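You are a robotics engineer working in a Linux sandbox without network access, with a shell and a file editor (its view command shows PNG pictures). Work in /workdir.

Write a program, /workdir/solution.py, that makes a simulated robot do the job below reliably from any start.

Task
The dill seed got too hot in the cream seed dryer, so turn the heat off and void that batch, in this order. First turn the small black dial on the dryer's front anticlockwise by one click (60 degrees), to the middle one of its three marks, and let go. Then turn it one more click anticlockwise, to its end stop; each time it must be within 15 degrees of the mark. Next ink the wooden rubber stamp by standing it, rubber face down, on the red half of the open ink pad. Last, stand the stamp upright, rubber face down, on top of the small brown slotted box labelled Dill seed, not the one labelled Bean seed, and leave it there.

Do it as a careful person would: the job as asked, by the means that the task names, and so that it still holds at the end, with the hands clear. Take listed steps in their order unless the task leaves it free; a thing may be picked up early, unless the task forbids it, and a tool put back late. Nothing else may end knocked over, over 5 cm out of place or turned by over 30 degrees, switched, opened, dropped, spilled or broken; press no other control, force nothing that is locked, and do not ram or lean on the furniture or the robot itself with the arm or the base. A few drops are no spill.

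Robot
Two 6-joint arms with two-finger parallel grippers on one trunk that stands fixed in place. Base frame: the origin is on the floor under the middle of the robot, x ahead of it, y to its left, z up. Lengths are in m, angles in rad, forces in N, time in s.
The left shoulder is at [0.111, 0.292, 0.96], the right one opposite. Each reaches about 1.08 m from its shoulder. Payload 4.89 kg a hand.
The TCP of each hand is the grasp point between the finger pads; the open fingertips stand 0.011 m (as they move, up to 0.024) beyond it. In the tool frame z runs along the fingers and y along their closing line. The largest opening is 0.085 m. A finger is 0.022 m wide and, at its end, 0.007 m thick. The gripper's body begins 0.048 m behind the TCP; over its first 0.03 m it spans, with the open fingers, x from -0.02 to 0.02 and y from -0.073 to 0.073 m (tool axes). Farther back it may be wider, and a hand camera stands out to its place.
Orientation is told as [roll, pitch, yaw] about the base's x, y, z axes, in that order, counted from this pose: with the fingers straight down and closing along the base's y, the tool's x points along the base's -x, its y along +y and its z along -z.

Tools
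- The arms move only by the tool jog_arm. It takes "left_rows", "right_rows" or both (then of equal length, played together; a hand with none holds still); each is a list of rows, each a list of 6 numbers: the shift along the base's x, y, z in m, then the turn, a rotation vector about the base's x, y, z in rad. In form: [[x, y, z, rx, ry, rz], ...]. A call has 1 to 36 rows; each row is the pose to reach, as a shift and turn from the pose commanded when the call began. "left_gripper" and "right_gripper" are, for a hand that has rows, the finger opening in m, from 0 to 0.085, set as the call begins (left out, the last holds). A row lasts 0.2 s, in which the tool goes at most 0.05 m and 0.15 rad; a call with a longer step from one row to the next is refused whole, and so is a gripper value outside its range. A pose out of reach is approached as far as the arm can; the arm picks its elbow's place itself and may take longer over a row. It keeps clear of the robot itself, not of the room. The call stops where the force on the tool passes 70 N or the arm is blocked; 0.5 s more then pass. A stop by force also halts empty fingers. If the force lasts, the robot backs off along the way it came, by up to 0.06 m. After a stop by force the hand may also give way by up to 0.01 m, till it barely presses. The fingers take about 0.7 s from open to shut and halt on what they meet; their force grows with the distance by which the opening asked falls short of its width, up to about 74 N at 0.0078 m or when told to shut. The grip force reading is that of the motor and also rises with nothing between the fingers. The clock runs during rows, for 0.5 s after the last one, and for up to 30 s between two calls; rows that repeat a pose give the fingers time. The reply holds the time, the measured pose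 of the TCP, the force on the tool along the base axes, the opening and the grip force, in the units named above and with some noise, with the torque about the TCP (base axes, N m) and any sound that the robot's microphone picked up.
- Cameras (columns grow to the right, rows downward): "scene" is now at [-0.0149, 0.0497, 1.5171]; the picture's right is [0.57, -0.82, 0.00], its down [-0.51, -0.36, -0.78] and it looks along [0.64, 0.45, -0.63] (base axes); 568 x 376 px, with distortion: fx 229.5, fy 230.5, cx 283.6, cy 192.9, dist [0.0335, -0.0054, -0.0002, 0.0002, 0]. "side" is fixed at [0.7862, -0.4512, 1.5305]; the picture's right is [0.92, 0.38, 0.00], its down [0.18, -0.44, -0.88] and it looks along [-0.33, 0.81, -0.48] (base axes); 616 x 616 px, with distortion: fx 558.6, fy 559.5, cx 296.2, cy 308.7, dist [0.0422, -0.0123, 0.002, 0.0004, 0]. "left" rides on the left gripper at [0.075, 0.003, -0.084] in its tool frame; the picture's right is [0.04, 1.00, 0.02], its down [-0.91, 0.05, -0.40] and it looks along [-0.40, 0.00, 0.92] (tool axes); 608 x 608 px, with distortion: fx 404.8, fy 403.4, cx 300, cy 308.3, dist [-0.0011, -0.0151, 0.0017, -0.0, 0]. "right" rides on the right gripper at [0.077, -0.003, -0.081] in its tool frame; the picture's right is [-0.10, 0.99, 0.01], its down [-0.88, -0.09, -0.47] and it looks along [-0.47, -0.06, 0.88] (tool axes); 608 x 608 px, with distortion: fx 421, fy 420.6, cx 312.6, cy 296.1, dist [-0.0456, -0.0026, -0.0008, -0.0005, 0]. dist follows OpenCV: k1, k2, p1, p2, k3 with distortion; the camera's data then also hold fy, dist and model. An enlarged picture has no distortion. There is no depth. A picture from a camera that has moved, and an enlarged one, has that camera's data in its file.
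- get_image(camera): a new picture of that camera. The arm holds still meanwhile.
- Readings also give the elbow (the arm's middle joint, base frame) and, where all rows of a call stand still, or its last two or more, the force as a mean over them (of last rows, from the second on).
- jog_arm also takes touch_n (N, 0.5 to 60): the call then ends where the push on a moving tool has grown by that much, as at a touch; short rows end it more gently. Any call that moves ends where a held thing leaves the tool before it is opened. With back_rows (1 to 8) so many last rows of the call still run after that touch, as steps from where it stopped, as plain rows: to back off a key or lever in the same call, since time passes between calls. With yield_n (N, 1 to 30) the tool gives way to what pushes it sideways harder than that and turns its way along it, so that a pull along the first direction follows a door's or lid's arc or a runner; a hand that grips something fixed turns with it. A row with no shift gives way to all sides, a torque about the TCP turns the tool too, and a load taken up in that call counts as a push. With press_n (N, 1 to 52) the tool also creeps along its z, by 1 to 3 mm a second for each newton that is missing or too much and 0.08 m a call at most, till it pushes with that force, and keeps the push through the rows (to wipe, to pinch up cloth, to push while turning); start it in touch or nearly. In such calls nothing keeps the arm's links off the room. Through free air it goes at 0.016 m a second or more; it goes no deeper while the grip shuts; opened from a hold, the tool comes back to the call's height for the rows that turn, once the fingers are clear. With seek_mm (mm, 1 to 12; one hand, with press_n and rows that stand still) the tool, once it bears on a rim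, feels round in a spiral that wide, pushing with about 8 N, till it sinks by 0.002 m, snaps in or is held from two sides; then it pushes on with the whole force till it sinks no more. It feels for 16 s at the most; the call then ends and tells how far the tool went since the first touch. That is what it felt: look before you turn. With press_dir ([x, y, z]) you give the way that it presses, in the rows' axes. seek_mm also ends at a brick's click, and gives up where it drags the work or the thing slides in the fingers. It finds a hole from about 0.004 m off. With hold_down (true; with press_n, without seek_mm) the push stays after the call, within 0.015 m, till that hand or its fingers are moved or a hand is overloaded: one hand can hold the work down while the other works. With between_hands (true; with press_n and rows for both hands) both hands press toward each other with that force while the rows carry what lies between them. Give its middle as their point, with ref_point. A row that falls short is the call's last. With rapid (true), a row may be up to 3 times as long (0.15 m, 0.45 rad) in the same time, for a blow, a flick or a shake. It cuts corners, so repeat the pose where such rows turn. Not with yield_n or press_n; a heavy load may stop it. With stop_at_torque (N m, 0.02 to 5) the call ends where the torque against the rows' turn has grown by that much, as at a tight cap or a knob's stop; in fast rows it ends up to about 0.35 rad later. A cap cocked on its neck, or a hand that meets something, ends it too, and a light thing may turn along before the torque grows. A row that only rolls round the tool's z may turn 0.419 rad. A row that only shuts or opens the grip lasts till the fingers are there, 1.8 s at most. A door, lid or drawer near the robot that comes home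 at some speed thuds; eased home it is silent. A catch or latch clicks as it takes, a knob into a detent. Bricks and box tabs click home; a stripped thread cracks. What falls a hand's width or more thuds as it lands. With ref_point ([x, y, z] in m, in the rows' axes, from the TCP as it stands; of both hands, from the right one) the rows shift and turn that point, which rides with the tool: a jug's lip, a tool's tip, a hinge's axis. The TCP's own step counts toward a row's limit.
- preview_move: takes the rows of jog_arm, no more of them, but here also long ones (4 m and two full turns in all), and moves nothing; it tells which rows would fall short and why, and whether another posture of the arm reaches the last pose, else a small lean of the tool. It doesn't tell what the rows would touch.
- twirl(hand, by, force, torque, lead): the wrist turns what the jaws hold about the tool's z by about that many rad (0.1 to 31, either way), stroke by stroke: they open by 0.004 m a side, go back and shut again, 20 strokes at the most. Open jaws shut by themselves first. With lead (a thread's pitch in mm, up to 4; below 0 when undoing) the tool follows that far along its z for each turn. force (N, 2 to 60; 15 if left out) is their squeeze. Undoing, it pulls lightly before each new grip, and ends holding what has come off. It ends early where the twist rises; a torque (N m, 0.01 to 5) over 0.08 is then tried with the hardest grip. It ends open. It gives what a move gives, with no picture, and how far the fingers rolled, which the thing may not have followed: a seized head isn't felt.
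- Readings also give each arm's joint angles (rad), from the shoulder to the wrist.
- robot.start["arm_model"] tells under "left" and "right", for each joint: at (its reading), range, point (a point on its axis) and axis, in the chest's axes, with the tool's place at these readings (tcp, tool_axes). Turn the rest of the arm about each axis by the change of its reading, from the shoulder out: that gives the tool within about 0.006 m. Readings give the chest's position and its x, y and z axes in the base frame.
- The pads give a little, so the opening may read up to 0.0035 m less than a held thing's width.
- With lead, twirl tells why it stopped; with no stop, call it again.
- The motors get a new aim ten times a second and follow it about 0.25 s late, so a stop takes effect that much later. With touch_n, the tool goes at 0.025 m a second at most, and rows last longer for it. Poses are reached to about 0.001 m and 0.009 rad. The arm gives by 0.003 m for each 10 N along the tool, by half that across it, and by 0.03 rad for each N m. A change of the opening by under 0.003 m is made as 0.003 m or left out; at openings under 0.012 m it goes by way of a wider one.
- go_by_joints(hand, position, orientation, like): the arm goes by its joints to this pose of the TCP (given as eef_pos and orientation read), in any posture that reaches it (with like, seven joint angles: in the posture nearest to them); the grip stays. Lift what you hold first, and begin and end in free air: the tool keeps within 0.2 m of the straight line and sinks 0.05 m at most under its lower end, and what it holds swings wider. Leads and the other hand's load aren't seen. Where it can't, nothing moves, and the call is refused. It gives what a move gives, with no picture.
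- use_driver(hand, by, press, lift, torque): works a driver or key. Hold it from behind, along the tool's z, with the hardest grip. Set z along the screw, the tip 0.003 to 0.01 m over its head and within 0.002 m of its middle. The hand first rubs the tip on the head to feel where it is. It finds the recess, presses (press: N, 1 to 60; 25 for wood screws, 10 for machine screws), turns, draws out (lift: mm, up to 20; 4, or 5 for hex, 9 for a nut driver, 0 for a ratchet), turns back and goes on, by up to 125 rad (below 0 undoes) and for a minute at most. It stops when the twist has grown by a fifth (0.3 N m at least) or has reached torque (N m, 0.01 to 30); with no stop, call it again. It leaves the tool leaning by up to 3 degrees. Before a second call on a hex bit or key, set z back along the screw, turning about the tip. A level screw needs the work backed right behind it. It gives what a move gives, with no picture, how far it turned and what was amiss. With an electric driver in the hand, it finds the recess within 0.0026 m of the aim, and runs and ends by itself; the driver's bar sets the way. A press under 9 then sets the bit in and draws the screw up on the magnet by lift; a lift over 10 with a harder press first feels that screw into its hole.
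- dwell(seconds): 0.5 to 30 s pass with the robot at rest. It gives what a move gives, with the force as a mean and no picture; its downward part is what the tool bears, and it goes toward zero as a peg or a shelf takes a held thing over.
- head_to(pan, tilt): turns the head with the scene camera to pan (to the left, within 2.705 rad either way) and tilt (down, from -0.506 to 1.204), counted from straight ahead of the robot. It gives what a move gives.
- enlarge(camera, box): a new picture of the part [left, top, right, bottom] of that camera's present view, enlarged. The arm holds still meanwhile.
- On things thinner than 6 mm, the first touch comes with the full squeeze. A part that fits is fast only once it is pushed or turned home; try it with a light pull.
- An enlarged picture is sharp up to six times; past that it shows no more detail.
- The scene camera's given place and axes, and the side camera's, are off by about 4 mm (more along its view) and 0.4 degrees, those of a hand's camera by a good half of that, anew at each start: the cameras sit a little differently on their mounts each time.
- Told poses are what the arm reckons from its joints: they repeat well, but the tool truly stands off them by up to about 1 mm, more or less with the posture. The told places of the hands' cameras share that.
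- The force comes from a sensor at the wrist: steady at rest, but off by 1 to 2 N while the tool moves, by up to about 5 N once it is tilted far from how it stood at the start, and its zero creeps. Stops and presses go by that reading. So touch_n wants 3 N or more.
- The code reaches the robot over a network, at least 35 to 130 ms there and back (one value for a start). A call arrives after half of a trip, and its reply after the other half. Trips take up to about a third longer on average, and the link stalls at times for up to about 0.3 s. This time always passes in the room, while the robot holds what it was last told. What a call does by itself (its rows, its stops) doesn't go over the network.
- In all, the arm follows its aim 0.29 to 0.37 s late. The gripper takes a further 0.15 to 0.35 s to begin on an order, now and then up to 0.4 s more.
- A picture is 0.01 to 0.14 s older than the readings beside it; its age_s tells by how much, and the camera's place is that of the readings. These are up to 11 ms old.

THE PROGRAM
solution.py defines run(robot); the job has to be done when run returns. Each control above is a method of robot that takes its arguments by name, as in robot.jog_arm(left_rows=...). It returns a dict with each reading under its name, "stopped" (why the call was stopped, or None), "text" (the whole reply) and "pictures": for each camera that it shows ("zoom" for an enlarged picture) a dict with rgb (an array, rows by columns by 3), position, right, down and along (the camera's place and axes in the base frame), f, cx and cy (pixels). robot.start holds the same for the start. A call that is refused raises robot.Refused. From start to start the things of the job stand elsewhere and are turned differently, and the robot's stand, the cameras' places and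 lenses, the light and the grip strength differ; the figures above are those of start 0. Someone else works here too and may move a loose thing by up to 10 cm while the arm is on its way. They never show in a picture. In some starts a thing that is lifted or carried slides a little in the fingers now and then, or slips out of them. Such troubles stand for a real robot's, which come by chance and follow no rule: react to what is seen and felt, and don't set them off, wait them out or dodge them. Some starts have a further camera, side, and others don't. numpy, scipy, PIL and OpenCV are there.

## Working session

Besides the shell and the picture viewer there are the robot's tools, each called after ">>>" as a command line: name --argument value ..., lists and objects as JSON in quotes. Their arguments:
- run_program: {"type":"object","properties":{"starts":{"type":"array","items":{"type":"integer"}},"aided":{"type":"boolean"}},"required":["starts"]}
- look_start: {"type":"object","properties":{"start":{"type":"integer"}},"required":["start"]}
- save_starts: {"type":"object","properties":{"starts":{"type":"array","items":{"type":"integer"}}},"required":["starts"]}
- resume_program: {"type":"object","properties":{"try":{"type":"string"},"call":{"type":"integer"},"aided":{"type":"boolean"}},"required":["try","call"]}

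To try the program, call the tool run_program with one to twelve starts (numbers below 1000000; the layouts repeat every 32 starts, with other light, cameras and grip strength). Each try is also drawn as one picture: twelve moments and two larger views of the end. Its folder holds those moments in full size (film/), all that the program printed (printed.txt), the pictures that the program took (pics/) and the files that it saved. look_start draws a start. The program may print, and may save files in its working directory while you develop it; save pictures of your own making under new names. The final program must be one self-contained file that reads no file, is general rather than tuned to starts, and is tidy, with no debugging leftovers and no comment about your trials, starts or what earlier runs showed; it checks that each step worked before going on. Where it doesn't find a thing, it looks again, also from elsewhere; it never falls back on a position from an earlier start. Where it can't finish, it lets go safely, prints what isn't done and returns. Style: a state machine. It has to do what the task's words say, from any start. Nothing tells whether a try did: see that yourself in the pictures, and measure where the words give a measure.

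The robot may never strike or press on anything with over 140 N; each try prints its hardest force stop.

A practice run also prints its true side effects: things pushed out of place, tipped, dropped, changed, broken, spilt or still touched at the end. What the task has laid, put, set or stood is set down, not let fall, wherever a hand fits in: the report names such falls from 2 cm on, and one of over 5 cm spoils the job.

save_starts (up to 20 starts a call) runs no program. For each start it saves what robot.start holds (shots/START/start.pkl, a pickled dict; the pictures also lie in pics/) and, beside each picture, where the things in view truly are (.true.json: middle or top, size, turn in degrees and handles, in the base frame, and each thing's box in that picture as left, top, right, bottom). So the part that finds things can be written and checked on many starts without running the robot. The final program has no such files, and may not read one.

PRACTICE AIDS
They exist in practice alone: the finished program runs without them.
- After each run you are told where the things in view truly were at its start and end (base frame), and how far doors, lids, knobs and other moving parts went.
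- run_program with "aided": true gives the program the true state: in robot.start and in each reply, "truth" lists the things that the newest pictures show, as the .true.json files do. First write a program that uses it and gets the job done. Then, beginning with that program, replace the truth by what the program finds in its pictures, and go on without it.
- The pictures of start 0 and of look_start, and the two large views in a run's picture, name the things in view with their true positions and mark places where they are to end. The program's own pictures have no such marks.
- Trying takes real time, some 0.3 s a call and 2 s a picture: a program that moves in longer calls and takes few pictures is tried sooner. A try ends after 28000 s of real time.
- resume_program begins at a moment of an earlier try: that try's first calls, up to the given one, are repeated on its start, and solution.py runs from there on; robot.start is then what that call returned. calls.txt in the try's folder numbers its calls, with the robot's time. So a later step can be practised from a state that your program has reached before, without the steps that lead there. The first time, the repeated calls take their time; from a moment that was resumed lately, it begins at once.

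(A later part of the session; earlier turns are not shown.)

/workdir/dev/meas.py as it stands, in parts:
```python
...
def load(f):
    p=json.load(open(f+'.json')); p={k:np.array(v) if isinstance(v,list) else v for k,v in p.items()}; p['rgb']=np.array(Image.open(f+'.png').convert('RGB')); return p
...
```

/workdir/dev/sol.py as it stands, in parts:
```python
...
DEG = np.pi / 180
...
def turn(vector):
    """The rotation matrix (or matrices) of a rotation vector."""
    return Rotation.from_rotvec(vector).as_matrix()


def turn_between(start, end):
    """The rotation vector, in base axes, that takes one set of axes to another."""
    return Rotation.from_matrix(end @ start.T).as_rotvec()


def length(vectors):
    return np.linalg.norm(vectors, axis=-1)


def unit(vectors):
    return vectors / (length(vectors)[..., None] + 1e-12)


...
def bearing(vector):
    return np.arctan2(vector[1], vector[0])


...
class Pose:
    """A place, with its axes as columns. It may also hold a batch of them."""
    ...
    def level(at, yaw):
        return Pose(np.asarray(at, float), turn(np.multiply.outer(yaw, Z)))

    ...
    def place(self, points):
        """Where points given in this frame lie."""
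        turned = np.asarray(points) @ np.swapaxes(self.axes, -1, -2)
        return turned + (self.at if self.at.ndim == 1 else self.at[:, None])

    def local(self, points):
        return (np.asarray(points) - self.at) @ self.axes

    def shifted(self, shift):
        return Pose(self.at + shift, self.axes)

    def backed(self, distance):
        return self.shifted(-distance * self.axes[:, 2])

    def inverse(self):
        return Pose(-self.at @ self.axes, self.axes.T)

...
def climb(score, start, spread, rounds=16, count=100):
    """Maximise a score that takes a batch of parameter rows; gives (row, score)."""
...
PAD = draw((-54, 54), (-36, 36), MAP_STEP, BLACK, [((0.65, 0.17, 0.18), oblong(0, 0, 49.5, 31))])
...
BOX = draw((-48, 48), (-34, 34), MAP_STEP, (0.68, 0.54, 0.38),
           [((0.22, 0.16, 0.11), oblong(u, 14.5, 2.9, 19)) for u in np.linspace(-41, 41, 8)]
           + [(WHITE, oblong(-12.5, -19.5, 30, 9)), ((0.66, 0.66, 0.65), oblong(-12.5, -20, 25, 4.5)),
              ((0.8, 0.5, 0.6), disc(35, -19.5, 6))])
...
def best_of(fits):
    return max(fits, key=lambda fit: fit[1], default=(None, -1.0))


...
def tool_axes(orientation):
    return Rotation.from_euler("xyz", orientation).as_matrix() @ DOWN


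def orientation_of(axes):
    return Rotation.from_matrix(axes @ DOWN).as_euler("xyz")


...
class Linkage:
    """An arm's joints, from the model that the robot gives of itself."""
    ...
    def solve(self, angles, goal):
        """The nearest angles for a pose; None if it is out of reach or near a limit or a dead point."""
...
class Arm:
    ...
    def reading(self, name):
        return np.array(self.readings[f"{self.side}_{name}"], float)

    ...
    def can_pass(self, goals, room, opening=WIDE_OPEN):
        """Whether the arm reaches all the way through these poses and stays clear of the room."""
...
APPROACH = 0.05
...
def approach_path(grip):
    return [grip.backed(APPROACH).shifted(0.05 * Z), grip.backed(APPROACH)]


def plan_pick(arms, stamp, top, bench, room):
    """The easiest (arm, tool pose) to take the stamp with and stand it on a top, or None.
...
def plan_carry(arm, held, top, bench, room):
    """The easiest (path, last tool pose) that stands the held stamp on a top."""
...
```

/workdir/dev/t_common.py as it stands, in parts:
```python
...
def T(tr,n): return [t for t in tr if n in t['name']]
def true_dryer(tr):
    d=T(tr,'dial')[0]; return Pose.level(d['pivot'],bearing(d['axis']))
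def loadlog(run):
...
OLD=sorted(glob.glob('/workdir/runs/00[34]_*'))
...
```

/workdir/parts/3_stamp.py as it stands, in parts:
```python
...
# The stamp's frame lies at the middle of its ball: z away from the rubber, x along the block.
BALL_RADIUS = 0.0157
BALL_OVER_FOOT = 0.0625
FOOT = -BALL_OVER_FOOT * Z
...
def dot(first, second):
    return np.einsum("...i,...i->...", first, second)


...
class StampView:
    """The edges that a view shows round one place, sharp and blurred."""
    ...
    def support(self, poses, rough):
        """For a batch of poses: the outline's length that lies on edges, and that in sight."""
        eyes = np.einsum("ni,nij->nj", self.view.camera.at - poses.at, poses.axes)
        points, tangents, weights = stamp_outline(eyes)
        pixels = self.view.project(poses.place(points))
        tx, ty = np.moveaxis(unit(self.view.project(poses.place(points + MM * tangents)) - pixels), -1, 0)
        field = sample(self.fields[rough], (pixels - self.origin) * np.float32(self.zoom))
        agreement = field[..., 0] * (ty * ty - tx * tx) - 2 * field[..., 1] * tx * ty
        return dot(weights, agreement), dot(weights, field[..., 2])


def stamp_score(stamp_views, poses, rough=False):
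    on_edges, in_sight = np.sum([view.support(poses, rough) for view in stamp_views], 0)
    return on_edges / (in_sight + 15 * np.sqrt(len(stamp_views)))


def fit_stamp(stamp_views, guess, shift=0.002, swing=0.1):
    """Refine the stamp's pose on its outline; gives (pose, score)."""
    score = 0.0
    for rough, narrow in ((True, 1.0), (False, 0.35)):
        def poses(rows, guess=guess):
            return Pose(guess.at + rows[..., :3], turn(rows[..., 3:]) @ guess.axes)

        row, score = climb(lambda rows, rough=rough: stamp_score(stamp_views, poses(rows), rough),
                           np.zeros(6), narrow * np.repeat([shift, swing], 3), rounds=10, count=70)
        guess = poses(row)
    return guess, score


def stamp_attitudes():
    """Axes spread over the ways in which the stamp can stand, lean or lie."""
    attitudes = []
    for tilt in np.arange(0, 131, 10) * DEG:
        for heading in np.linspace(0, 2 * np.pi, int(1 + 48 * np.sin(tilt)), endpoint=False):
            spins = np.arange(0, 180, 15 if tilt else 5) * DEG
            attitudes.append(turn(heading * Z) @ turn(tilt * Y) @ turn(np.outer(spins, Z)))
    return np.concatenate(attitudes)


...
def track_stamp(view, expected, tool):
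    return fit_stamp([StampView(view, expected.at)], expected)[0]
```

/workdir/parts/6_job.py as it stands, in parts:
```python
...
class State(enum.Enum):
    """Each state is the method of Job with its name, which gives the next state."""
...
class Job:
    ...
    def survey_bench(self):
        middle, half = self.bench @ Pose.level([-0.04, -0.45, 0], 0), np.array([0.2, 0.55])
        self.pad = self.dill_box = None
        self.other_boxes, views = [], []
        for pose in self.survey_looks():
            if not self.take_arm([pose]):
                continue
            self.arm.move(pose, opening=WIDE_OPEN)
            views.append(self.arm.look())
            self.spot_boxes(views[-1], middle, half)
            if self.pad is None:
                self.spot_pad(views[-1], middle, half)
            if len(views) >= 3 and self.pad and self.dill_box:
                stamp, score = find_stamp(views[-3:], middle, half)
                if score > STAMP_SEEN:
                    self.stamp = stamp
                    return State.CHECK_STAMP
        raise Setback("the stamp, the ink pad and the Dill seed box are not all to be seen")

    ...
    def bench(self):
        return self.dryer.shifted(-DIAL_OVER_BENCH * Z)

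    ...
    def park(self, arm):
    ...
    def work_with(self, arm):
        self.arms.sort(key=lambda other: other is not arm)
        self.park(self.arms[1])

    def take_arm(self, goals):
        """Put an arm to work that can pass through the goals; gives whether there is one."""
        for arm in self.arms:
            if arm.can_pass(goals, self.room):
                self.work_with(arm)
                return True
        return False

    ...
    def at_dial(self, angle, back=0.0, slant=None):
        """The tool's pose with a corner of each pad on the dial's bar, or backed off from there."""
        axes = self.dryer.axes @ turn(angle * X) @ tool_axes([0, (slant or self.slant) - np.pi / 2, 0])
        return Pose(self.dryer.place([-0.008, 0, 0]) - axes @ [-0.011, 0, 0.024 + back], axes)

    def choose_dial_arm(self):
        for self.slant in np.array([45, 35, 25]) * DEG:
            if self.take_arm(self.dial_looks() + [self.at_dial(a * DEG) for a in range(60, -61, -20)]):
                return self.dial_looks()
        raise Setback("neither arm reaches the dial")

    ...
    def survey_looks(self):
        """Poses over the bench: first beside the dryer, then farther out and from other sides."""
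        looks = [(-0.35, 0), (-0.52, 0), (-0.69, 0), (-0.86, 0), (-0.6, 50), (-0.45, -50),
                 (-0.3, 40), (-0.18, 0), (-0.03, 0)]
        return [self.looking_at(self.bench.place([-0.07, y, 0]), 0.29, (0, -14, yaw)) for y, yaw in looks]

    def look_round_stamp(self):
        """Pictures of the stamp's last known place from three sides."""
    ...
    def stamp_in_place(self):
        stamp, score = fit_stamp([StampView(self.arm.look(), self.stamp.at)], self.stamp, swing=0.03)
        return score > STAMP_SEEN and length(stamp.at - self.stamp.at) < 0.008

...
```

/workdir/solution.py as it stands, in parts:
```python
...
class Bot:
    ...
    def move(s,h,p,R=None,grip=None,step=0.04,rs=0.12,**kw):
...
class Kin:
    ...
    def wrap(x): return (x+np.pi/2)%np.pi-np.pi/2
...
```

View /workdir/pics/m2.png

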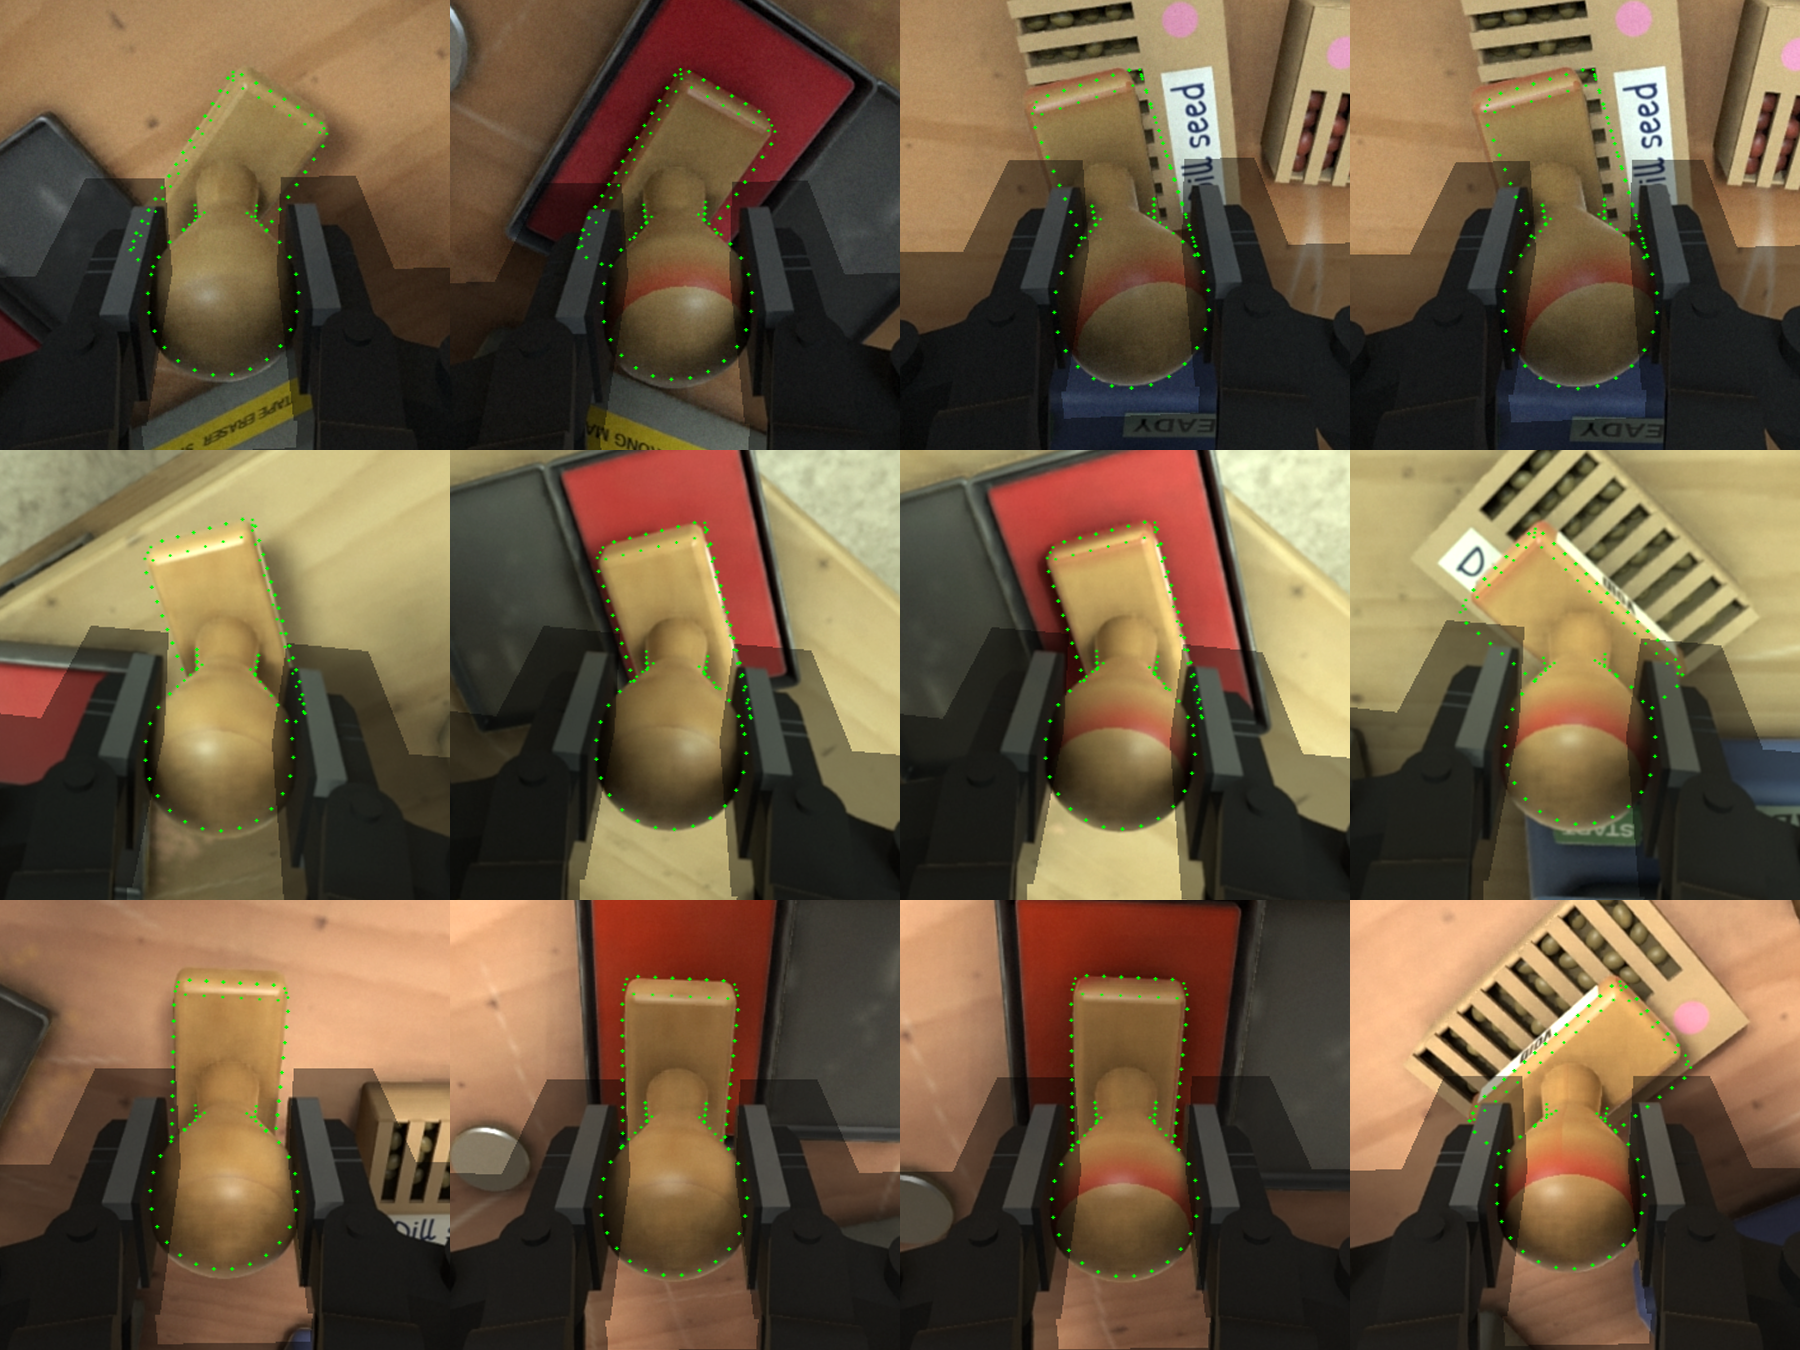

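```bash
cd /workdir && python3 - <<'E'
s=open('parts/3_stamp.py').read()
s=s.replace('''        return dot(weights, agreement), dot(weights, field[..., 2])
''','''        parts = [0, weights.shape[1] - len(EDGE_POINTS)]
        return [np.add.reduceat(weights * share, parts, 1) for share in (agreement, field[..., 2])]
''')
s=s.replace('''"""For a batch of poses: the outline's length that lies on edges, and that in sight."""''','''"""For a batch of poses, by handle and block: how much outline lies on edges, and in sight."""''')
s=s.replace('''    return on_edges / (in_sight + 15 * np.sqrt(len(stamp_views)))
''','''    shares = on_edges / (in_sight + 6 * np.sqrt(len(stamp_views)))
    return (shares.sum(1) + shares.min(1)) / 3
''')
a=s.index('def fit_stamp'); b=s.index('def stamp_attitudes')
s=s[:a]+'''def fit_stamp(stamp_views, guess, shift=0.004, swing=0.15):
    """Refine the stamp's pose, which is off by about this shift and swing; gives (pose, score)."""
    spread = np.repeat([shift, swing], 3)

    def poses(rows):
        return Pose(guess.at + rows[..., :3], turn(rows[..., 3:]) @ guess.axes)

    def score(rows, rough=False):
        doubt = 0.01 * np.square(rows / spread).sum(1)
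        return stamp_score(stamp_views, poses(rows), rough) - doubt / (1 + rough)

    row, _ = climb(lambda rows: score(rows, True), np.zeros(6), 0.6 * spread, rounds=10, count=70)
    row, fit = climb(score, row, np.repeat([0.0007, 0.03], 3), rounds=10, count=70)
    return poses(row), fit


'''+s[b:]
open('parts/3_stamp.py','w').write(s)
E
cat > dev/t_place.py <<'E'
from t_common import *
rng=np.random.default_rng(0); TR=[];FA=[]
for run in OLD:
    for tag,v,tr,tool in loadlog(run):
        if not T(tr,'stamp') or tag not in('over0.05','around'): continue
        st=T(tr,'stamp')[0]
        if st['tilt']>3: continue
        ball=np.array(st['handles'][0])+0.0015*Z
        g=Pose.level(ball+rng.normal(size=3)*[0.001,0.001,0.002],st['yaw']*DEG+rng.normal()*0.03)
        sv=[StampView(v,g.at)]
        p,s=fit_stamp(sv,g,0.003,0.03); TR.append((s,length(p.at-ball)*1000))
        for d in(0.015,0.03,0.06):
            a=rng.uniform(0,6.3); h=g.shifted(d*np.array([np.cos(a),np.sin(a),0]))
            p,s=fit_stamp(sv,h,0.003,0.03); 
            if length(p.at-h.at)<0.008: FA.append((s,d*1000))
np.set_printoptions(precision=2)
print(np.array(sorted(TR)).T); print(np.array(sorted(FA)[::-1][:25]).T,len(FA))
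E
cd dev && OMP_NUM_THREADS=1 python3 t_place.py
```

```text
[[0.5  0.51 0.51 0.52 0.53 0.54 0.54 0.55 0.55 0.56 0.56 0.57 0.57 0.58 0.58 0.58 0.58 0.59 0.59 0.59 0.6  0.6  0.6  0.6  0.6  0.6  0.61 0.61 0.61 0.62 0.62 0.63 0.64 0.64 0.64 0.65 0.65 0.66]
 [1.18 4.22 2.14 1.03 1.68 1.51 2.41 2.59 2.02 3.99 1.15 2.73 2.21 1.77 3.93 1.83 4.5  2.89 1.82 1.59 2.94 6.54 2.43 1.11 3.7  1.76 4.68 3.31 1.32 3.14 1.77 3.2  3.67 1.16 4.12 1.48 5.01 1.8 ]]
[[ 0.34  0.28  0.28  0.27  0.23  0.22  0.22  0.21  0.2   0.19  0.19  0.18  0.18  0.18  0.18  0.17  0.17  0.17  0.15  0.14  0.14  0.14  0.14  0.14  0.14]
 [60.   30.   30.   60.   30.   30.   15.   15.   30.   15.   15.   30.   15.   30.   15.   30.   30.   30.   30.   30.   60.   60.   30.   60.   60.  ]] 74
```

```bash
cd /workdir && ls -la parts dev && tail -22 parts/3_stamp.py && grep -n "def fit_stamp" -A18 parts/3_stamp.py
```

```text
dev:
total 120
drwxr-xr-x 2 agent agent  4096 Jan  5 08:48 .
drwxr-xr-x 8 agent agent  4096 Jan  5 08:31 ..
-rw-r--r-- 1 agent agent  1656 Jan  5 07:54 base.py
-rw-r--r-- 1 agent agent   237 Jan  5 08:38 dump.py
-rw-r--r-- 1 agent agent  2506 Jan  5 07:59 kin.py
-rw-r--r-- 1 agent agent  2020 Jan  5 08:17 meas.py
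-rw-r--r-- 1 agent agent   844 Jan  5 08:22 meas2.py
-rw-r--r-- 1 agent agent  7630 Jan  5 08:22 proto.py
-rw-r--r-- 1 agent agent 56751 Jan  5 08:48 sol.py
-rw-r--r-- 1 agent agent  1715 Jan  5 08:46 t_common.py
-rw-r--r-- 1 agent agent   907 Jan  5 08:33 t_dial.py
-rw-r--r-- 1 agent agent  1073 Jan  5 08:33 t_flat.py
-rw-r--r-- 1 agent agent   867 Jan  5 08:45 t_hand.py
-rw-r--r-- 1 agent agent   669 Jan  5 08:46 t_hand2.py
-rw-r--r-- 1 agent agent   678 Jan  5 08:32 t_panel.py
-rw-r--r-- 1 agent agent   850 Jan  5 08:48 t_place.py

parts:
total 72
drwxr-xr-x 2 agent agent  4096 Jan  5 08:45 .
drwxr-xr-x 8 agent agent  4096 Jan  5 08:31 ..
-rw-r--r-- 1 agent agent  3659 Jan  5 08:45 1_geometry.py
-rw-r--r-- 1 agent agent 12131 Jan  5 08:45 2_vision.py
-rw-r--r-- 1 agent agent 10953 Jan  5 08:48 3_stamp.py
-rw-r--r-- 1 agent agent  9480 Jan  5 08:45 4_arm.py
-rw-r--r-- 1 agent agent  3422 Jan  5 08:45 5_plan.py
-rw-r--r-- 1 agent agent 17106 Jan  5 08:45 6_job.py
    view.hide(stamp.place(BLOCK_MIDDLE + 1.15 * (BLOCK_CORNERS - BLOCK_MIDDLE)))
    rim = unit(corners(*[[-1, -0.4, 0.4, 1]] * 3))
    view.hide(stamp.place(np.vstack([(r + MM) * rim + z * Z for r, z in HANDLE_BALLS[[0, -1]]])))


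STAMP_SEEN = 0.33


def settled(stamp):
    """A stamp at rest that looks nearly upright is upright."""
    return Pose.level(stamp.at, stamp.yaw) if stamp.tilt < 8 * DEG else stamp


def stands_on(stamp, top, half):
    rubber = top.local(stamp.place(RUBBER_CORNERS))
    return stamp.tilt < 8 * DEG and (abs(rubber) < [*half, 0.009]).all()


def track_stamp(view, expected, tool):
    return fit_stamp([StampView(view, expected.at)], expected)[0]


116:def fit_stamp(stamp_views, guess, shift=0.004, swing=0.15):
117-    """Refine the stamp's pose, which is off by about this shift and swing; gives (pose, score)."""
118-    spread = np.repeat([shift, swing], 3)
119-
120-    def poses(rows):
121-        return Pose(guess.at + rows[..., :3], turn(rows[..., 3:]) @ guess.axes)
122-
123-    def score(rows, rough=False):
124-        doubt = 0.01 * np.square(rows / spread).sum(1)
125-        return stamp_score(stamp_views, poses(rows), rough) - doubt / (1 + rough)
126-
127-    row, _ = climb(lambda rows: score(rows, True), np.zeros(6), 0.6 * spread, rounds=10, count=70)
128-    row, fit = climb(score, row, np.repeat([0.0007, 0.03], 3), rounds=10, count=70)
129-    return poses(row), fit
130-
131-
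132-def stamp_attitudes():
133-    """Axes spread over the ways in which the stamp can stand, lean or lie."""
134-    attitudes = []
```

```bash
cd /workdir && python3 - <<'E'
s=open('parts/3_stamp.py').read()
s=s.replace("STAMP_SEEN = 0.33\n\n\n","")
s=s.replace("BALL_RADIUS = 0.0157\n","STAMP_SEEN = 0.37\nBALL_RADIUS = 0.0157\n")
a=s.index('def track_stamp')
s=s[:a]+'''def track_stamp(view, expected, tool):
    """The held stamp's pose: as expected, unless the picture clearly shows that it has slid."""
    stamp_views = [StampView(view, expected.at)]
    _, steady = fit_stamp(stamp_views, expected, 0.003, 0.025)
    shifts, spins = np.random.default_rng(0).normal(size=(2, 5000, 3))
    slides = Pose(expected.at + shifts * [0.004, 0.001, 0.005] @ tool.axes.T,
                  turn(spins * [0.15, 0.3, 0.2] @ tool.axes.T) @ expected.axes)
    picks = np.argsort(-stamp_score(stamp_views, slides, True))[:3]
    slid, score = best_of(fit_stamp(stamp_views, Pose(slides.at[pick], slides.axes[pick])) for pick in picks)
    return slid if score > steady + 0.1 else expected


'''
open('parts/3_stamp.py','w').write(s)
s=open('parts/6_job.py').read()
s=s.replace("self.stamp, swing=0.03)","self.stamp, 0.003, 0.04)")
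open('parts/6_job.py','w').write(s)
E
cat > dev/wrap.py <<'E'


# ---- development wrapper
import pickle as _pk, time as _tm, builtins as _bi, traceback as _tb
_LOG=[];_TXT=[];_TRUTH={}
def _say(*a):
    with np.printoptions(precision=1,suppress=True): _TXT.append(' '.join(str(x) for x in a))
def print(*a): _say('>>',*a)
def _true(name):
    return _TRUTH.get(name)
def _ball():
    st=_true('rubber stamp')
    if st is None: return None,None
    b=np.array(st['handles'][0]); return b+0.0015*unit(b-st['centre']),st
def _stamp_err(p):
    b,st=_ball()
    if b is None: return f'at {np.round(p.at,3).tolist()} tilt {p.tilt/DEG:.0f} yaw {p.yaw/DEG:.0f}'
    return f"err {np.round((p.at-b)*1000,1).tolist()} tilt {p.tilt/DEG:.0f}/{st['tilt']} dyaw {wrap(p.yaw/DEG-st['yaw'],180):.0f}"
class _Rob:
    def __init__(s,r): s._r=r; s.start=r.start; s.Refused=r.Refused; _LOG.append(('start',None,r.start,None)); s._note(r.start)
    def _note(s,out):
        for t in (out.get('truth') or [])[::-1]: _TRUTH[t['name']]=t
    def __getattr__(s,n):
        def f(**k):
            k=_HOOK(s._r,n,k) or k
            out=getattr(s._r,n)(**k); s._note(out)
            _LOG.append((n,k,out,_STATE[0]))
            if out.get('stopped'): _say('   stop:',out['stopped'][:90])
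            if 'heard' in out.get('text',''): _say('   ',[l for l in out['text'].split('\n') if 'heard' in l][0][:80])
            return out
        return f
_STATE=[None];_JOB=[None]
def _HOOK(r,n,k): return None
def _trace(name,fmt):
    f=globals()[name]
    def g(*a,**k):
        t=_tm.process_time(); out=f(*a,**k)
        try: _say('   ',name,f'#{len(_LOG)-1}',fmt(out,*a),f'{_tm.process_time()-t:.1f}s')
        except Exception as e: _say('   ',name,'?',repr(e))
        return out
    globals()[name]=g
def _dry(p):
    d=_true('seed dryer heat dial')
    if p is None or d is None: return ''
    return np.round(Pose.level(d['pivot'],bearing(d['axis'])).local(p.at)*1000,1).tolist()
def _top(p,pat):
    t=_true('ink pad' if pat is PAD else 'seed drying box')
    if t is None: return np.round(p.at,3).tolist()
    return np.round((p.at-(np.array(t['top']) if pat is PAD else np.array(t['centre'])+0.015*Z))*1000).astype(int).tolist()
_trace('find_panel',lambda o,*a:(round(float(o[1]),2),_dry(o[0])))
_trace('fit_dial',lambda o,*a:(round(float(o[2]),2),_dry(o[0])))
_trace('read_dial',lambda o,*a:(round(o[0]/DEG),round(float(o[1]),2),(_true('seed dryer heat dial') or {}).get('now')))
_trace('find_flats',lambda o,pat,*a:('pad' if pat is PAD else 'box',[(round(float(s),2),_top(p,pat)) for p,s in o]))
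_trace('read_label',lambda o,*a:o)
_trace('find_stamp',lambda o,*a:(round(float(o[1]),2),_stamp_err(o[0])))
_trace('track_stamp',lambda o,v,e,*a:('steady' if o is e else 'SLID',_stamp_err(o)))
_trace('plan_pick',lambda o,*a:o and (o[0].side,np.round(orientation_of(o[1].axes)/DEG).tolist()))
def _state(name):
    f=getattr(Job,name)
    def g(self,*a):
        _STATE[0]=name; _JOB[0]=self
        _say(name.upper(),f'#{len(_LOG)-1}',self.arm.side,'t',self.arm.readings['clock'],'op',self.arm.opening,self.arm.reading('finger_force'),'F',self.arm.reading('ft_force'))
        return f(self,*a)
    setattr(Job,name,g)
for _s in State:
    if _s is not State.END: _state(_s.name.lower())
def _meth(name,fmt):
    f=getattr(Job,name)
    def g(self,*a):
        out=f(self,*a); _say('   ',name,f'#{len(_LOG)-1}',fmt(self,out)); return out
    setattr(Job,name,g)
_LAST={}
for _n in('fit_flat','fit_stamp'):
    def _mk(n):
        f=globals()[n]
        def g(*a,**k):
            _LAST[n]=f(*a,**k); return _LAST[n]
        globals()[n]=g
    _mk(_n)
_meth('refit_target',lambda j,o:(bool(o),round(float(_LAST['fit_flat'][1]),2),_top(_LAST['fit_flat'][0],PAD if j.inking else BOX)))
_meth('stamp_in_place',lambda j,o:(bool(o),round(float(_LAST['fit_stamp'][1]),2),_stamp_err(_LAST['fit_stamp'][0])))
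_run=run
def run(robot):
    try: _run(_Rob(robot))
    except Exception: _say('>> CRASH',_tb.format_exc()[-700:])
    finally:
        open('trace.txt','w').write('\n'.join(_TXT)+'\n')
        for _,_,out,_ in _LOG:
            for p in (out.get('pictures') or {}).values():
                if 'rgb' in p: p['jpg']=cv2.imencode('.png',np.asarray(p.pop('rgb')))[1]
        _pk.dump(_LOG,open('log.pkl','wb'))
        _bi.print('\n'.join(t[3:] for t in _TXT if t.startswith('>>') and not t.startswith('>> Done'))[-900:],f'cpu {_tm.process_time():.0f}')
E
cat > build.sh <<'E'
#!/bin/bash
# usage: build.sh [extra dev files]
cd /workdir
cat parts/[1-9]_*.py "$@" > solution.py
python3 -c "import ast;ast.parse(open('solution.py').read())" && wc -l solution.py
E
chmod +x build.sh; ./build.sh dev/wrap.py
cat > dev/t_plan.py <<'E'
from t_common import *
class Fake:
    class Refused(Exception): pass
    def __init__(s,st):
        s.start=st; s.r=dict(st); s.k={h:Linkage(st,h) for h in('left','right')}
    def jog_arm(s,**k):
        h='left' if 'left_rows' in k else 'right'; r=s.r=dict(s.r); L=s.k[h]
        t=Pose(np.array(r[h+'_eef_pos']),tool_axes(r[h+'_orientation'])); q=np.array(r[h+'_joint angles']); prev=np.zeros(6)
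        for row in k[h+'_rows']:
            row=np.array(row); assert length(row[:3]-prev[:3])<=0.05 and length(turn_between(turn(prev[3:]),turn(row[3:])))<=0.15; prev=row
            p=Pose(t.at+row[:3],turn(row[3:])@t.axes); a=L.solve(q[L.used],p)
            if a is None: print('   !unreachable',h,p.at*1000,q); break
            q[L.used]=a; r[h+'_eef_pos']=p.at; r[h+'_orientation']=orientation_of(p.axes)
        r[h+'_joint angles']=q
        if h+'_gripper' in k: r[h+'_opening']=k[h+'_gripper']
        return r
def things(s):
    out=[]
    for c in['side','scene','left','right']: out+=json.load(open(f'/workdir/shots/{s}/pics/000_{c}.true.json'))['things']
    return out
def setup(s,verbose=True):
    st=pickle.load(open(f'/workdir/shots/{s}/start.pkl','rb')); tr=things(s)
    j=Job(Fake(st)); j.dryer=true_dryer(tr)
    looks=j.choose_dial_arm(); msg=[s,round(j.dryer.yaw/DEG),j.arm.side,round(j.slant/DEG)]
    j.arm.move(*looks); j.arm.move(*[j.at_dial(a*DEG) for a in range(60,-61,-10)],j.at_dial(-60*DEG,0.04)); j.park(j.arm)
    for i,p in enumerate(j.survey_looks()):
        if i<3:
            ok=j.take_arm([p]); msg.append(j.arm.side[0] if ok else '-')
            if ok: j.arm.move(p)
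        else: msg.append('('+''.join(a.side[0] for a in j.arms if a.can_pass([p],j.room))+')')
    p=T(tr,'pad')[0]; j.pad=Pose.level(p['top'],p['yaw']*DEG)
    b=[b for b in T(tr,'drying box') if abs(j.bench.local(b['centre'])[1]+0.325)>0.01][0]; j.dill_box=Pose.level(np.array(b['centre'])+0.015*Z,b['yaw']*DEG)
    j.other_boxes=[j.bench@Pose.level([-0.086,-0.325,0.03],-90*DEG)]
    p=T(tr,'stamp')[0]; j.stamp=Pose.level(np.array(p['handles'][0])+0.0015*Z,p['yaw']*DEG)
    if verbose: print(*msg,end=' | ')
    return j
def transfer(j):
    j.arm.look=lambda: 0
    for a in j.arms: a.look=lambda: 0
    n=len(j.look_round_stamp()); t=time.time()
    plan=plan_pick(j.arms,j.stamp,j.target,j.bench,j.room)
    if plan is None: return f'{n} NONE {time.time()-t:.1f}s'
    arm,grip=plan; j.work_with(arm); arm.move(*approach_path(grip),grip,opening=0.031)
    held=grip.inverse()@j.stamp; path,end=plan_carry(arm,held,j.target,j.bench,j.room)
    arm.move(*path,end,end.backed(APPROACH)); j.stamp=end@held
    o=lambda p:np.round(orientation_of(j.bench.axes.T@p.axes)/DEG).astype(int).tolist()
    return f'{n} {arm.side[0]} {o(grip)}>{o(end)} d{held.at[2]*1000:.0f} {time.time()-t:.1f}s'
if __name__=='__main__':
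  for s in range(20):
    try:
        j=setup(s); j.todo=j.todo[2:]
        for _ in range(2): print(transfer(j),end=' | '); j.todo.pop(0)
        print(len(j.look_round_stamp())); j.park(j.arm)
    except Setback as e: print('SETBACK',e)
E
cd dev && OMP_NUM_THREADS=1 python3 t_plan.py
```

```text
1393 solution.py
0 43 left 45 l l l (l) (l) (l) (l) (l) (l) | 3 l [0, 0, 4]>[0, 0, 8] d6 0.2s | 3 l [0, 0, 38]>[0, 0, -24] d6 0.2s | 3
1 7 left 45 l l r (r) (r) (rl) (rl) (l) (l) | 3 r [0, 0, 37]>[0, 0, -51] d6 0.2s | 3 r [0, -15, 69]>[0, -15, -7] d6 0.4s | 3
   !unreachable right [ 522.8  291.1 1159. ] [1.  0.9 0.  0.4 1.5 2.1 0.9]
2 1 left 45 l l r (r) (r) (rl) (rl) (rl) (l) | 3 r [0, 0, -26]>[0, 0, 12] d6 0.2s | 3 r [0, 0, 42]>[0, 0, -45] d6 0.2s | 3
3 6 left 45 l r r (r) (r) (rl) (rl) (rl) (l) | 3 r [0, 0, -36]>[0, 0, 38] d6 0.2s | 3 r [0, 0, -7]>[0, 0, -6] d6 0.2s | 3
4 6 left 45 l l r (r) (r) (rl) (rl) (rl) (l) | 3 r [0, 0, -1]>[0, 0, 3] d6 0.2s | 3 r [0, 0, 18]>[0, 0, -9] d6 0.2s | 3
5 -41 left 45 r r r (r) (r) (r) (r) (rl) (rl) | 3 r [0, 0, -38]>[0, 0, 30] d6 0.2s | 3 r [0, 0, 0]>[0, 0, 14] d6 0.2s | 3
6 -45 left 45 r r r (r) (r) (r) (r) (rl) (rl) | 3 r [0, 0, 14]>[0, 0, -16] d6 0.2s | 3 r [0, 0, 29]>[0, 0, -30] d6 0.2s | 3
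7 1 left 45 l l r (r) (r) (rl) (rl) (l) (l) | 3 r [0, 0, 12]>[0, 0, -12] d6 0.2s | 3 r [0, 0, 3]>[0, 0, 4] d6 0.2s | 3
8 3 left 45 l l r (r) (r) (rl) (rl) (l) (l) | 3 r [0, 0, -31]>[0, 0, 40] d6 0.2s | 3 r [0, 0, 10]>[0, 0, -1] d6 0.2s | 3
9 4 left 45 l l r (r) (r) (rl) (rl) (rl) (l) | 3 r [0, 0, -35]>[0, 0, 23] d6 0.2s | 3 r [0, 0, -37]>[0, 0, 32] d6 0.2s | 3
10 1 left 45 l l r (r) (r) (rl) (rl) (l) (l) | 3 r [0, 0, 38]>[0, 0, -32] d6 0.3s | 3 r [0, 0, -17]>[0, 0, 9] d6 0.2s | 3
11 2 left 45 l l r (r) (r) (rl) (rl) (l) (l) | 3 r [0, 0, -25]>[0, 0, 13] d6 0.2s | 3 r [0, 0, -32]>[0, 0, 41] d6 0.2s | 3
12 1 left 45 l l r (r) (r) (rl) (rl) (l) (l) | 3 r [0, 0, 34]>[0, 0, -39] d6 0.2s | 3 r [0, 0, 6]>[0, 0, -19] d6 0.2s | 3
13 0 left 45 l l r (r) (r) (rl) (rl) (l) (l) | 3 r [0, 0, 45]>[0, 0, -40] d6 0.2s | 3 r [0, 0, -40]>[0, 0, 45] d6 0.2s | 3
14 0 left 45 l l r (r) (r) (rl) (rl) (rl) (l) | 3 r [0, 0, 2]>[0, 0, 11] d6 0.3s | 3 r [0, 0, 41]>[0, 0, -43] d6 0.2s | 3
15 -7 left 45 l l r (r) (r) (rl) (rl) (rl) (l) | 3 r [0, 0, 17]>[0, 0, -25] d6 0.2s | 3 r [0, 0, -10]>[0, 0, 5] d6 0.2s | 3
16 43 left 45 l l l (lr) (lr) (l) (l) (l) (l) | 3 l [0, 0, -8]>[0, 0, -2] d6 0.2s | 3 l [0, 0, -32]>[0, 0, 34] d6 0.2s | 3
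17 39 left 45 l l l () (l) (l) (l) (l) (l) | 3 l [0, 0, 1]>[0, 0, 6] d6 0.2s | 3 l [0, 0, 36]>[0, 0, -41] d6 0.2s | 3
18 1 left 45 l l r (r) (r) (rl) (rl) (l) (l) | 3 r [0, 0, 27]>[0, 0, -22] d6 0.2s | 3 r [0, 0, -7]>[0, 0, -6] d6 0.2s | 3
19 45 left 45 l l l (l) (l) (l) (l) (l) (l) | 3 l [0, 0, 6]>[0, 0, -4] d6 0.2s | 3 l [0, 0, -4]>[0, 0, -2] d6 0.2s | 3
```

```bash
cd /workdir && python3 - <<'E'
s=open('parts/6_job.py').read()
if 'min(self.arms' not in s:
    s=s.replace('''        self.other_boxes, views = [], []
''','''        self.other_boxes, views = [], []
        self.work_with(min(self.arms, key=lambda arm: length(arm.rest.at - self.bench.place([0, -0.58, 0]))))
''')
open('parts/6_job.py','w').write(s)
E
./build.sh dev/wrap.py
```

```text
1394 solution.py
```

>>> run_program --starts '[0,4,5]' --aided true

```text
start 0: the program ran to its end; ended at 237 s after 88 calls; force stops 0; side effects: none; picture: runs/005_start0/film.png
truly, at the start (base frame, m): seed dryer heat dial middle [0.318, 0.793, 1.112], turned to 60.0 degrees (shut -60.0, open 60.0); rubber stamp middle [0.62, 0.302, 0.899], turned -43.0 degrees; ink pad top [0.745, 0.149, 0.874], turned -39.0 degrees; seed drying box middle [0.631, 0.423, 0.875], turned 79.0 degrees; seed dryer start key middle [0.46, 0.646, 1.112], slid to -0.0 (shut 0.0, open 0.003); seed drying box middle [0.481, 0.502, 0.875], turned -47.0 degrees; seed dryer door middle [0.401, 0.724, 0.972], turned to 0.0 degrees (shut 0.0, open 100.0)
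truly, at the end (base frame, m): seed dryer heat dial middle [0.317, 0.793, 1.112], turned to -59.7 degrees (shut -60.0, open 60.0); rubber stamp middle [0.627, 0.422, 0.929], turned -101.0 degrees; ink pad top [0.745, 0.149, 0.874], turned -39.0 degrees; seed drying box middle [0.631, 0.423, 0.875], turned 79.0 degrees; seed dryer start key middle [0.46, 0.646, 1.112], slid to -0.0 (shut 0.0, open 0.003); seed dryer door middle [0.401, 0.724, 0.972], turned to 0.0 degrees (shut 0.0, open 100.0); seed dryer middle [0.499, 0.818, 1.002], turned -47.0 degrees; seed drying box middle [0.481, 0.502, 0.875], turned -47.0 degrees
truly, parts that move: seed dryer heat dial turns from -60 (shut) to 60 (open) degrees: 60 at the start, -59.7 to 60 on the way, -59.7 at the end; seed dryer start key slides from 0 (shut) to 3 (open) mm: -0 at the start, -0 to -0 on the way, -0 at the end; seed dryer door turns from 0 (shut) to 100 (open) degrees: 0 at the start, 0 to 0 on the way, 0 at the end; disc polisher start key slides from 0 (shut) to 3 (open) mm: -0 at the start, -0 to -0 on the way, -0 at the end; disc polisher lid turns from 0 (shut) to 95 (open) degrees: -0 at the start, -0 to -0 on the way, -0 at the end; tape eraser erase key slides from 0 (shut) to 3 (open) mm: -0 at the start, -0 to -0 on the way, -0 at the end; badge press arm turns from 0 (shut) to 32 (open) degrees: -0 at the start, -0 to -0 on the way, -0 at the end
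The job is done. cpu 87

start 4: the program ran to its end; ended at 227 s after 86 calls; force stops 0; side effects: none; picture: runs/005_start4/film.png
truly, at the start (base frame, m): seed dryer heat dial middle [0.734, 0.42, 1.11], turned to 60.0 degrees (shut -60.0, open 60.0); rubber stamp middle [0.667, -0.235, 0.897], turned -85.0 degrees; ink pad top [0.821, -0.31, 0.872], turned 99.0 degrees; seed drying box middle [0.716, -0.079, 0.873], turned -108.0 degrees; seed dryer start key middle [0.762, 0.217, 1.11], slid to -0.0 (shut 0.0, open 0.003)
truly, at the end (base frame, m): seed dryer heat dial middle [0.734, 0.42, 1.11], turned to -60.0 degrees (shut -60.0, open 60.0); rubber stamp middle [0.717, -0.081, 0.927], turned -106.0 degrees; ink pad top [0.821, -0.31, 0.872], turned 99.0 degrees; seed drying box middle [0.716, -0.079, 0.873], turned -108.0 degrees
truly, parts that move: seed dryer heat dial turns from -60 (shut) to 60 (open) degrees: 60 at the start, -60 to 60 on the way, -60 at the end; seed dryer start key slides from 0 (shut) to 3 (open) mm: -0 at the start, -0 to -0 on the way, -0 at the end; seed dryer door turns from 0 (shut) to 100 (open) degrees: 0 at the start, 0 to 0 on the way, 0 at the end; disc polisher start key slides from 0 (shut) to 3 (open) mm: -0 at the start, -0 to -0 on the way, -0 at the end; disc polisher lid turns from 0 (shut) to 95 (open) degrees: -0 at the start, -0 to -0 on the way, -0 at the end; tape eraser erase key slides from 0 (shut) to 3 (open) mm: -0 at the start, -0 to -0 on the way, -0 at the end; badge press arm turns from 0 (shut) to 32 (open) degrees: -0 at the start, -0 to -0 on the way, -0 at the end
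The job is done. cpu 80

start 5: the program ran to its end; ended at 228 s after 88 calls; force stops 0; side effects: none; picture: runs/005_start5/film.png
truly, at the start (base frame, m): seed dryer heat dial middle [0.824, -0.187, 1.102], turned to 60.0 degrees (shut -60.0, open 60.0); rubber stamp middle [0.424, -0.582, 0.889], turned 71.0 degrees; ink pad top [0.328, -0.717, 0.864], turned -41.0 degrees; seed drying box middle [0.492, -0.469, 0.865], turned 153.0 degrees
truly, at the end (base frame, m): seed dryer heat dial middle [0.824, -0.187, 1.102], turned to -60.0 degrees (shut -60.0, open 60.0); rubber stamp middle [0.492, -0.469, 0.919], turned 153.0 degrees; ink pad top [0.328, -0.717, 0.864], turned -41.0 degrees; seed drying box middle [0.492, -0.469, 0.865], turned 152.0 degrees; seed dryer start key middle [0.692, -0.344, 1.102], slid to -0.0 (shut 0.0, open 0.003)
truly, parts that move: seed dryer heat dial turns from -60 (shut) to 60 (open) degrees: 60 at the start, -60 to 60 on the way, -60 at the end; seed dryer start key slides from 0 (shut) to 3 (open) mm: -0 at the start, -0 to -0 on the way, -0 at the end; seed dryer door turns from 0 (shut) to 100 (open) degrees: 0 at the start, 0 to 0 on the way, 0 at the end; disc polisher start key slides from 0 (shut) to 3 (open) mm: -0 at the start, -0 to -0 on the way, -0 at the end; disc polisher lid turns from 0 (shut) to 95 (open) degrees: -0 at the start, -0 to -0 on the way, -0 at the end; tape eraser erase key slides from 0 (shut) to 3 (open) mm: -0 at the start, -0 to -0 on the way, -0 at the end; badge press arm turns from 0 (shut) to 32 (open) degrees: -0 at the start, -0 to -0 on the way, -0 at the end
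The job is done. cpu 84
```

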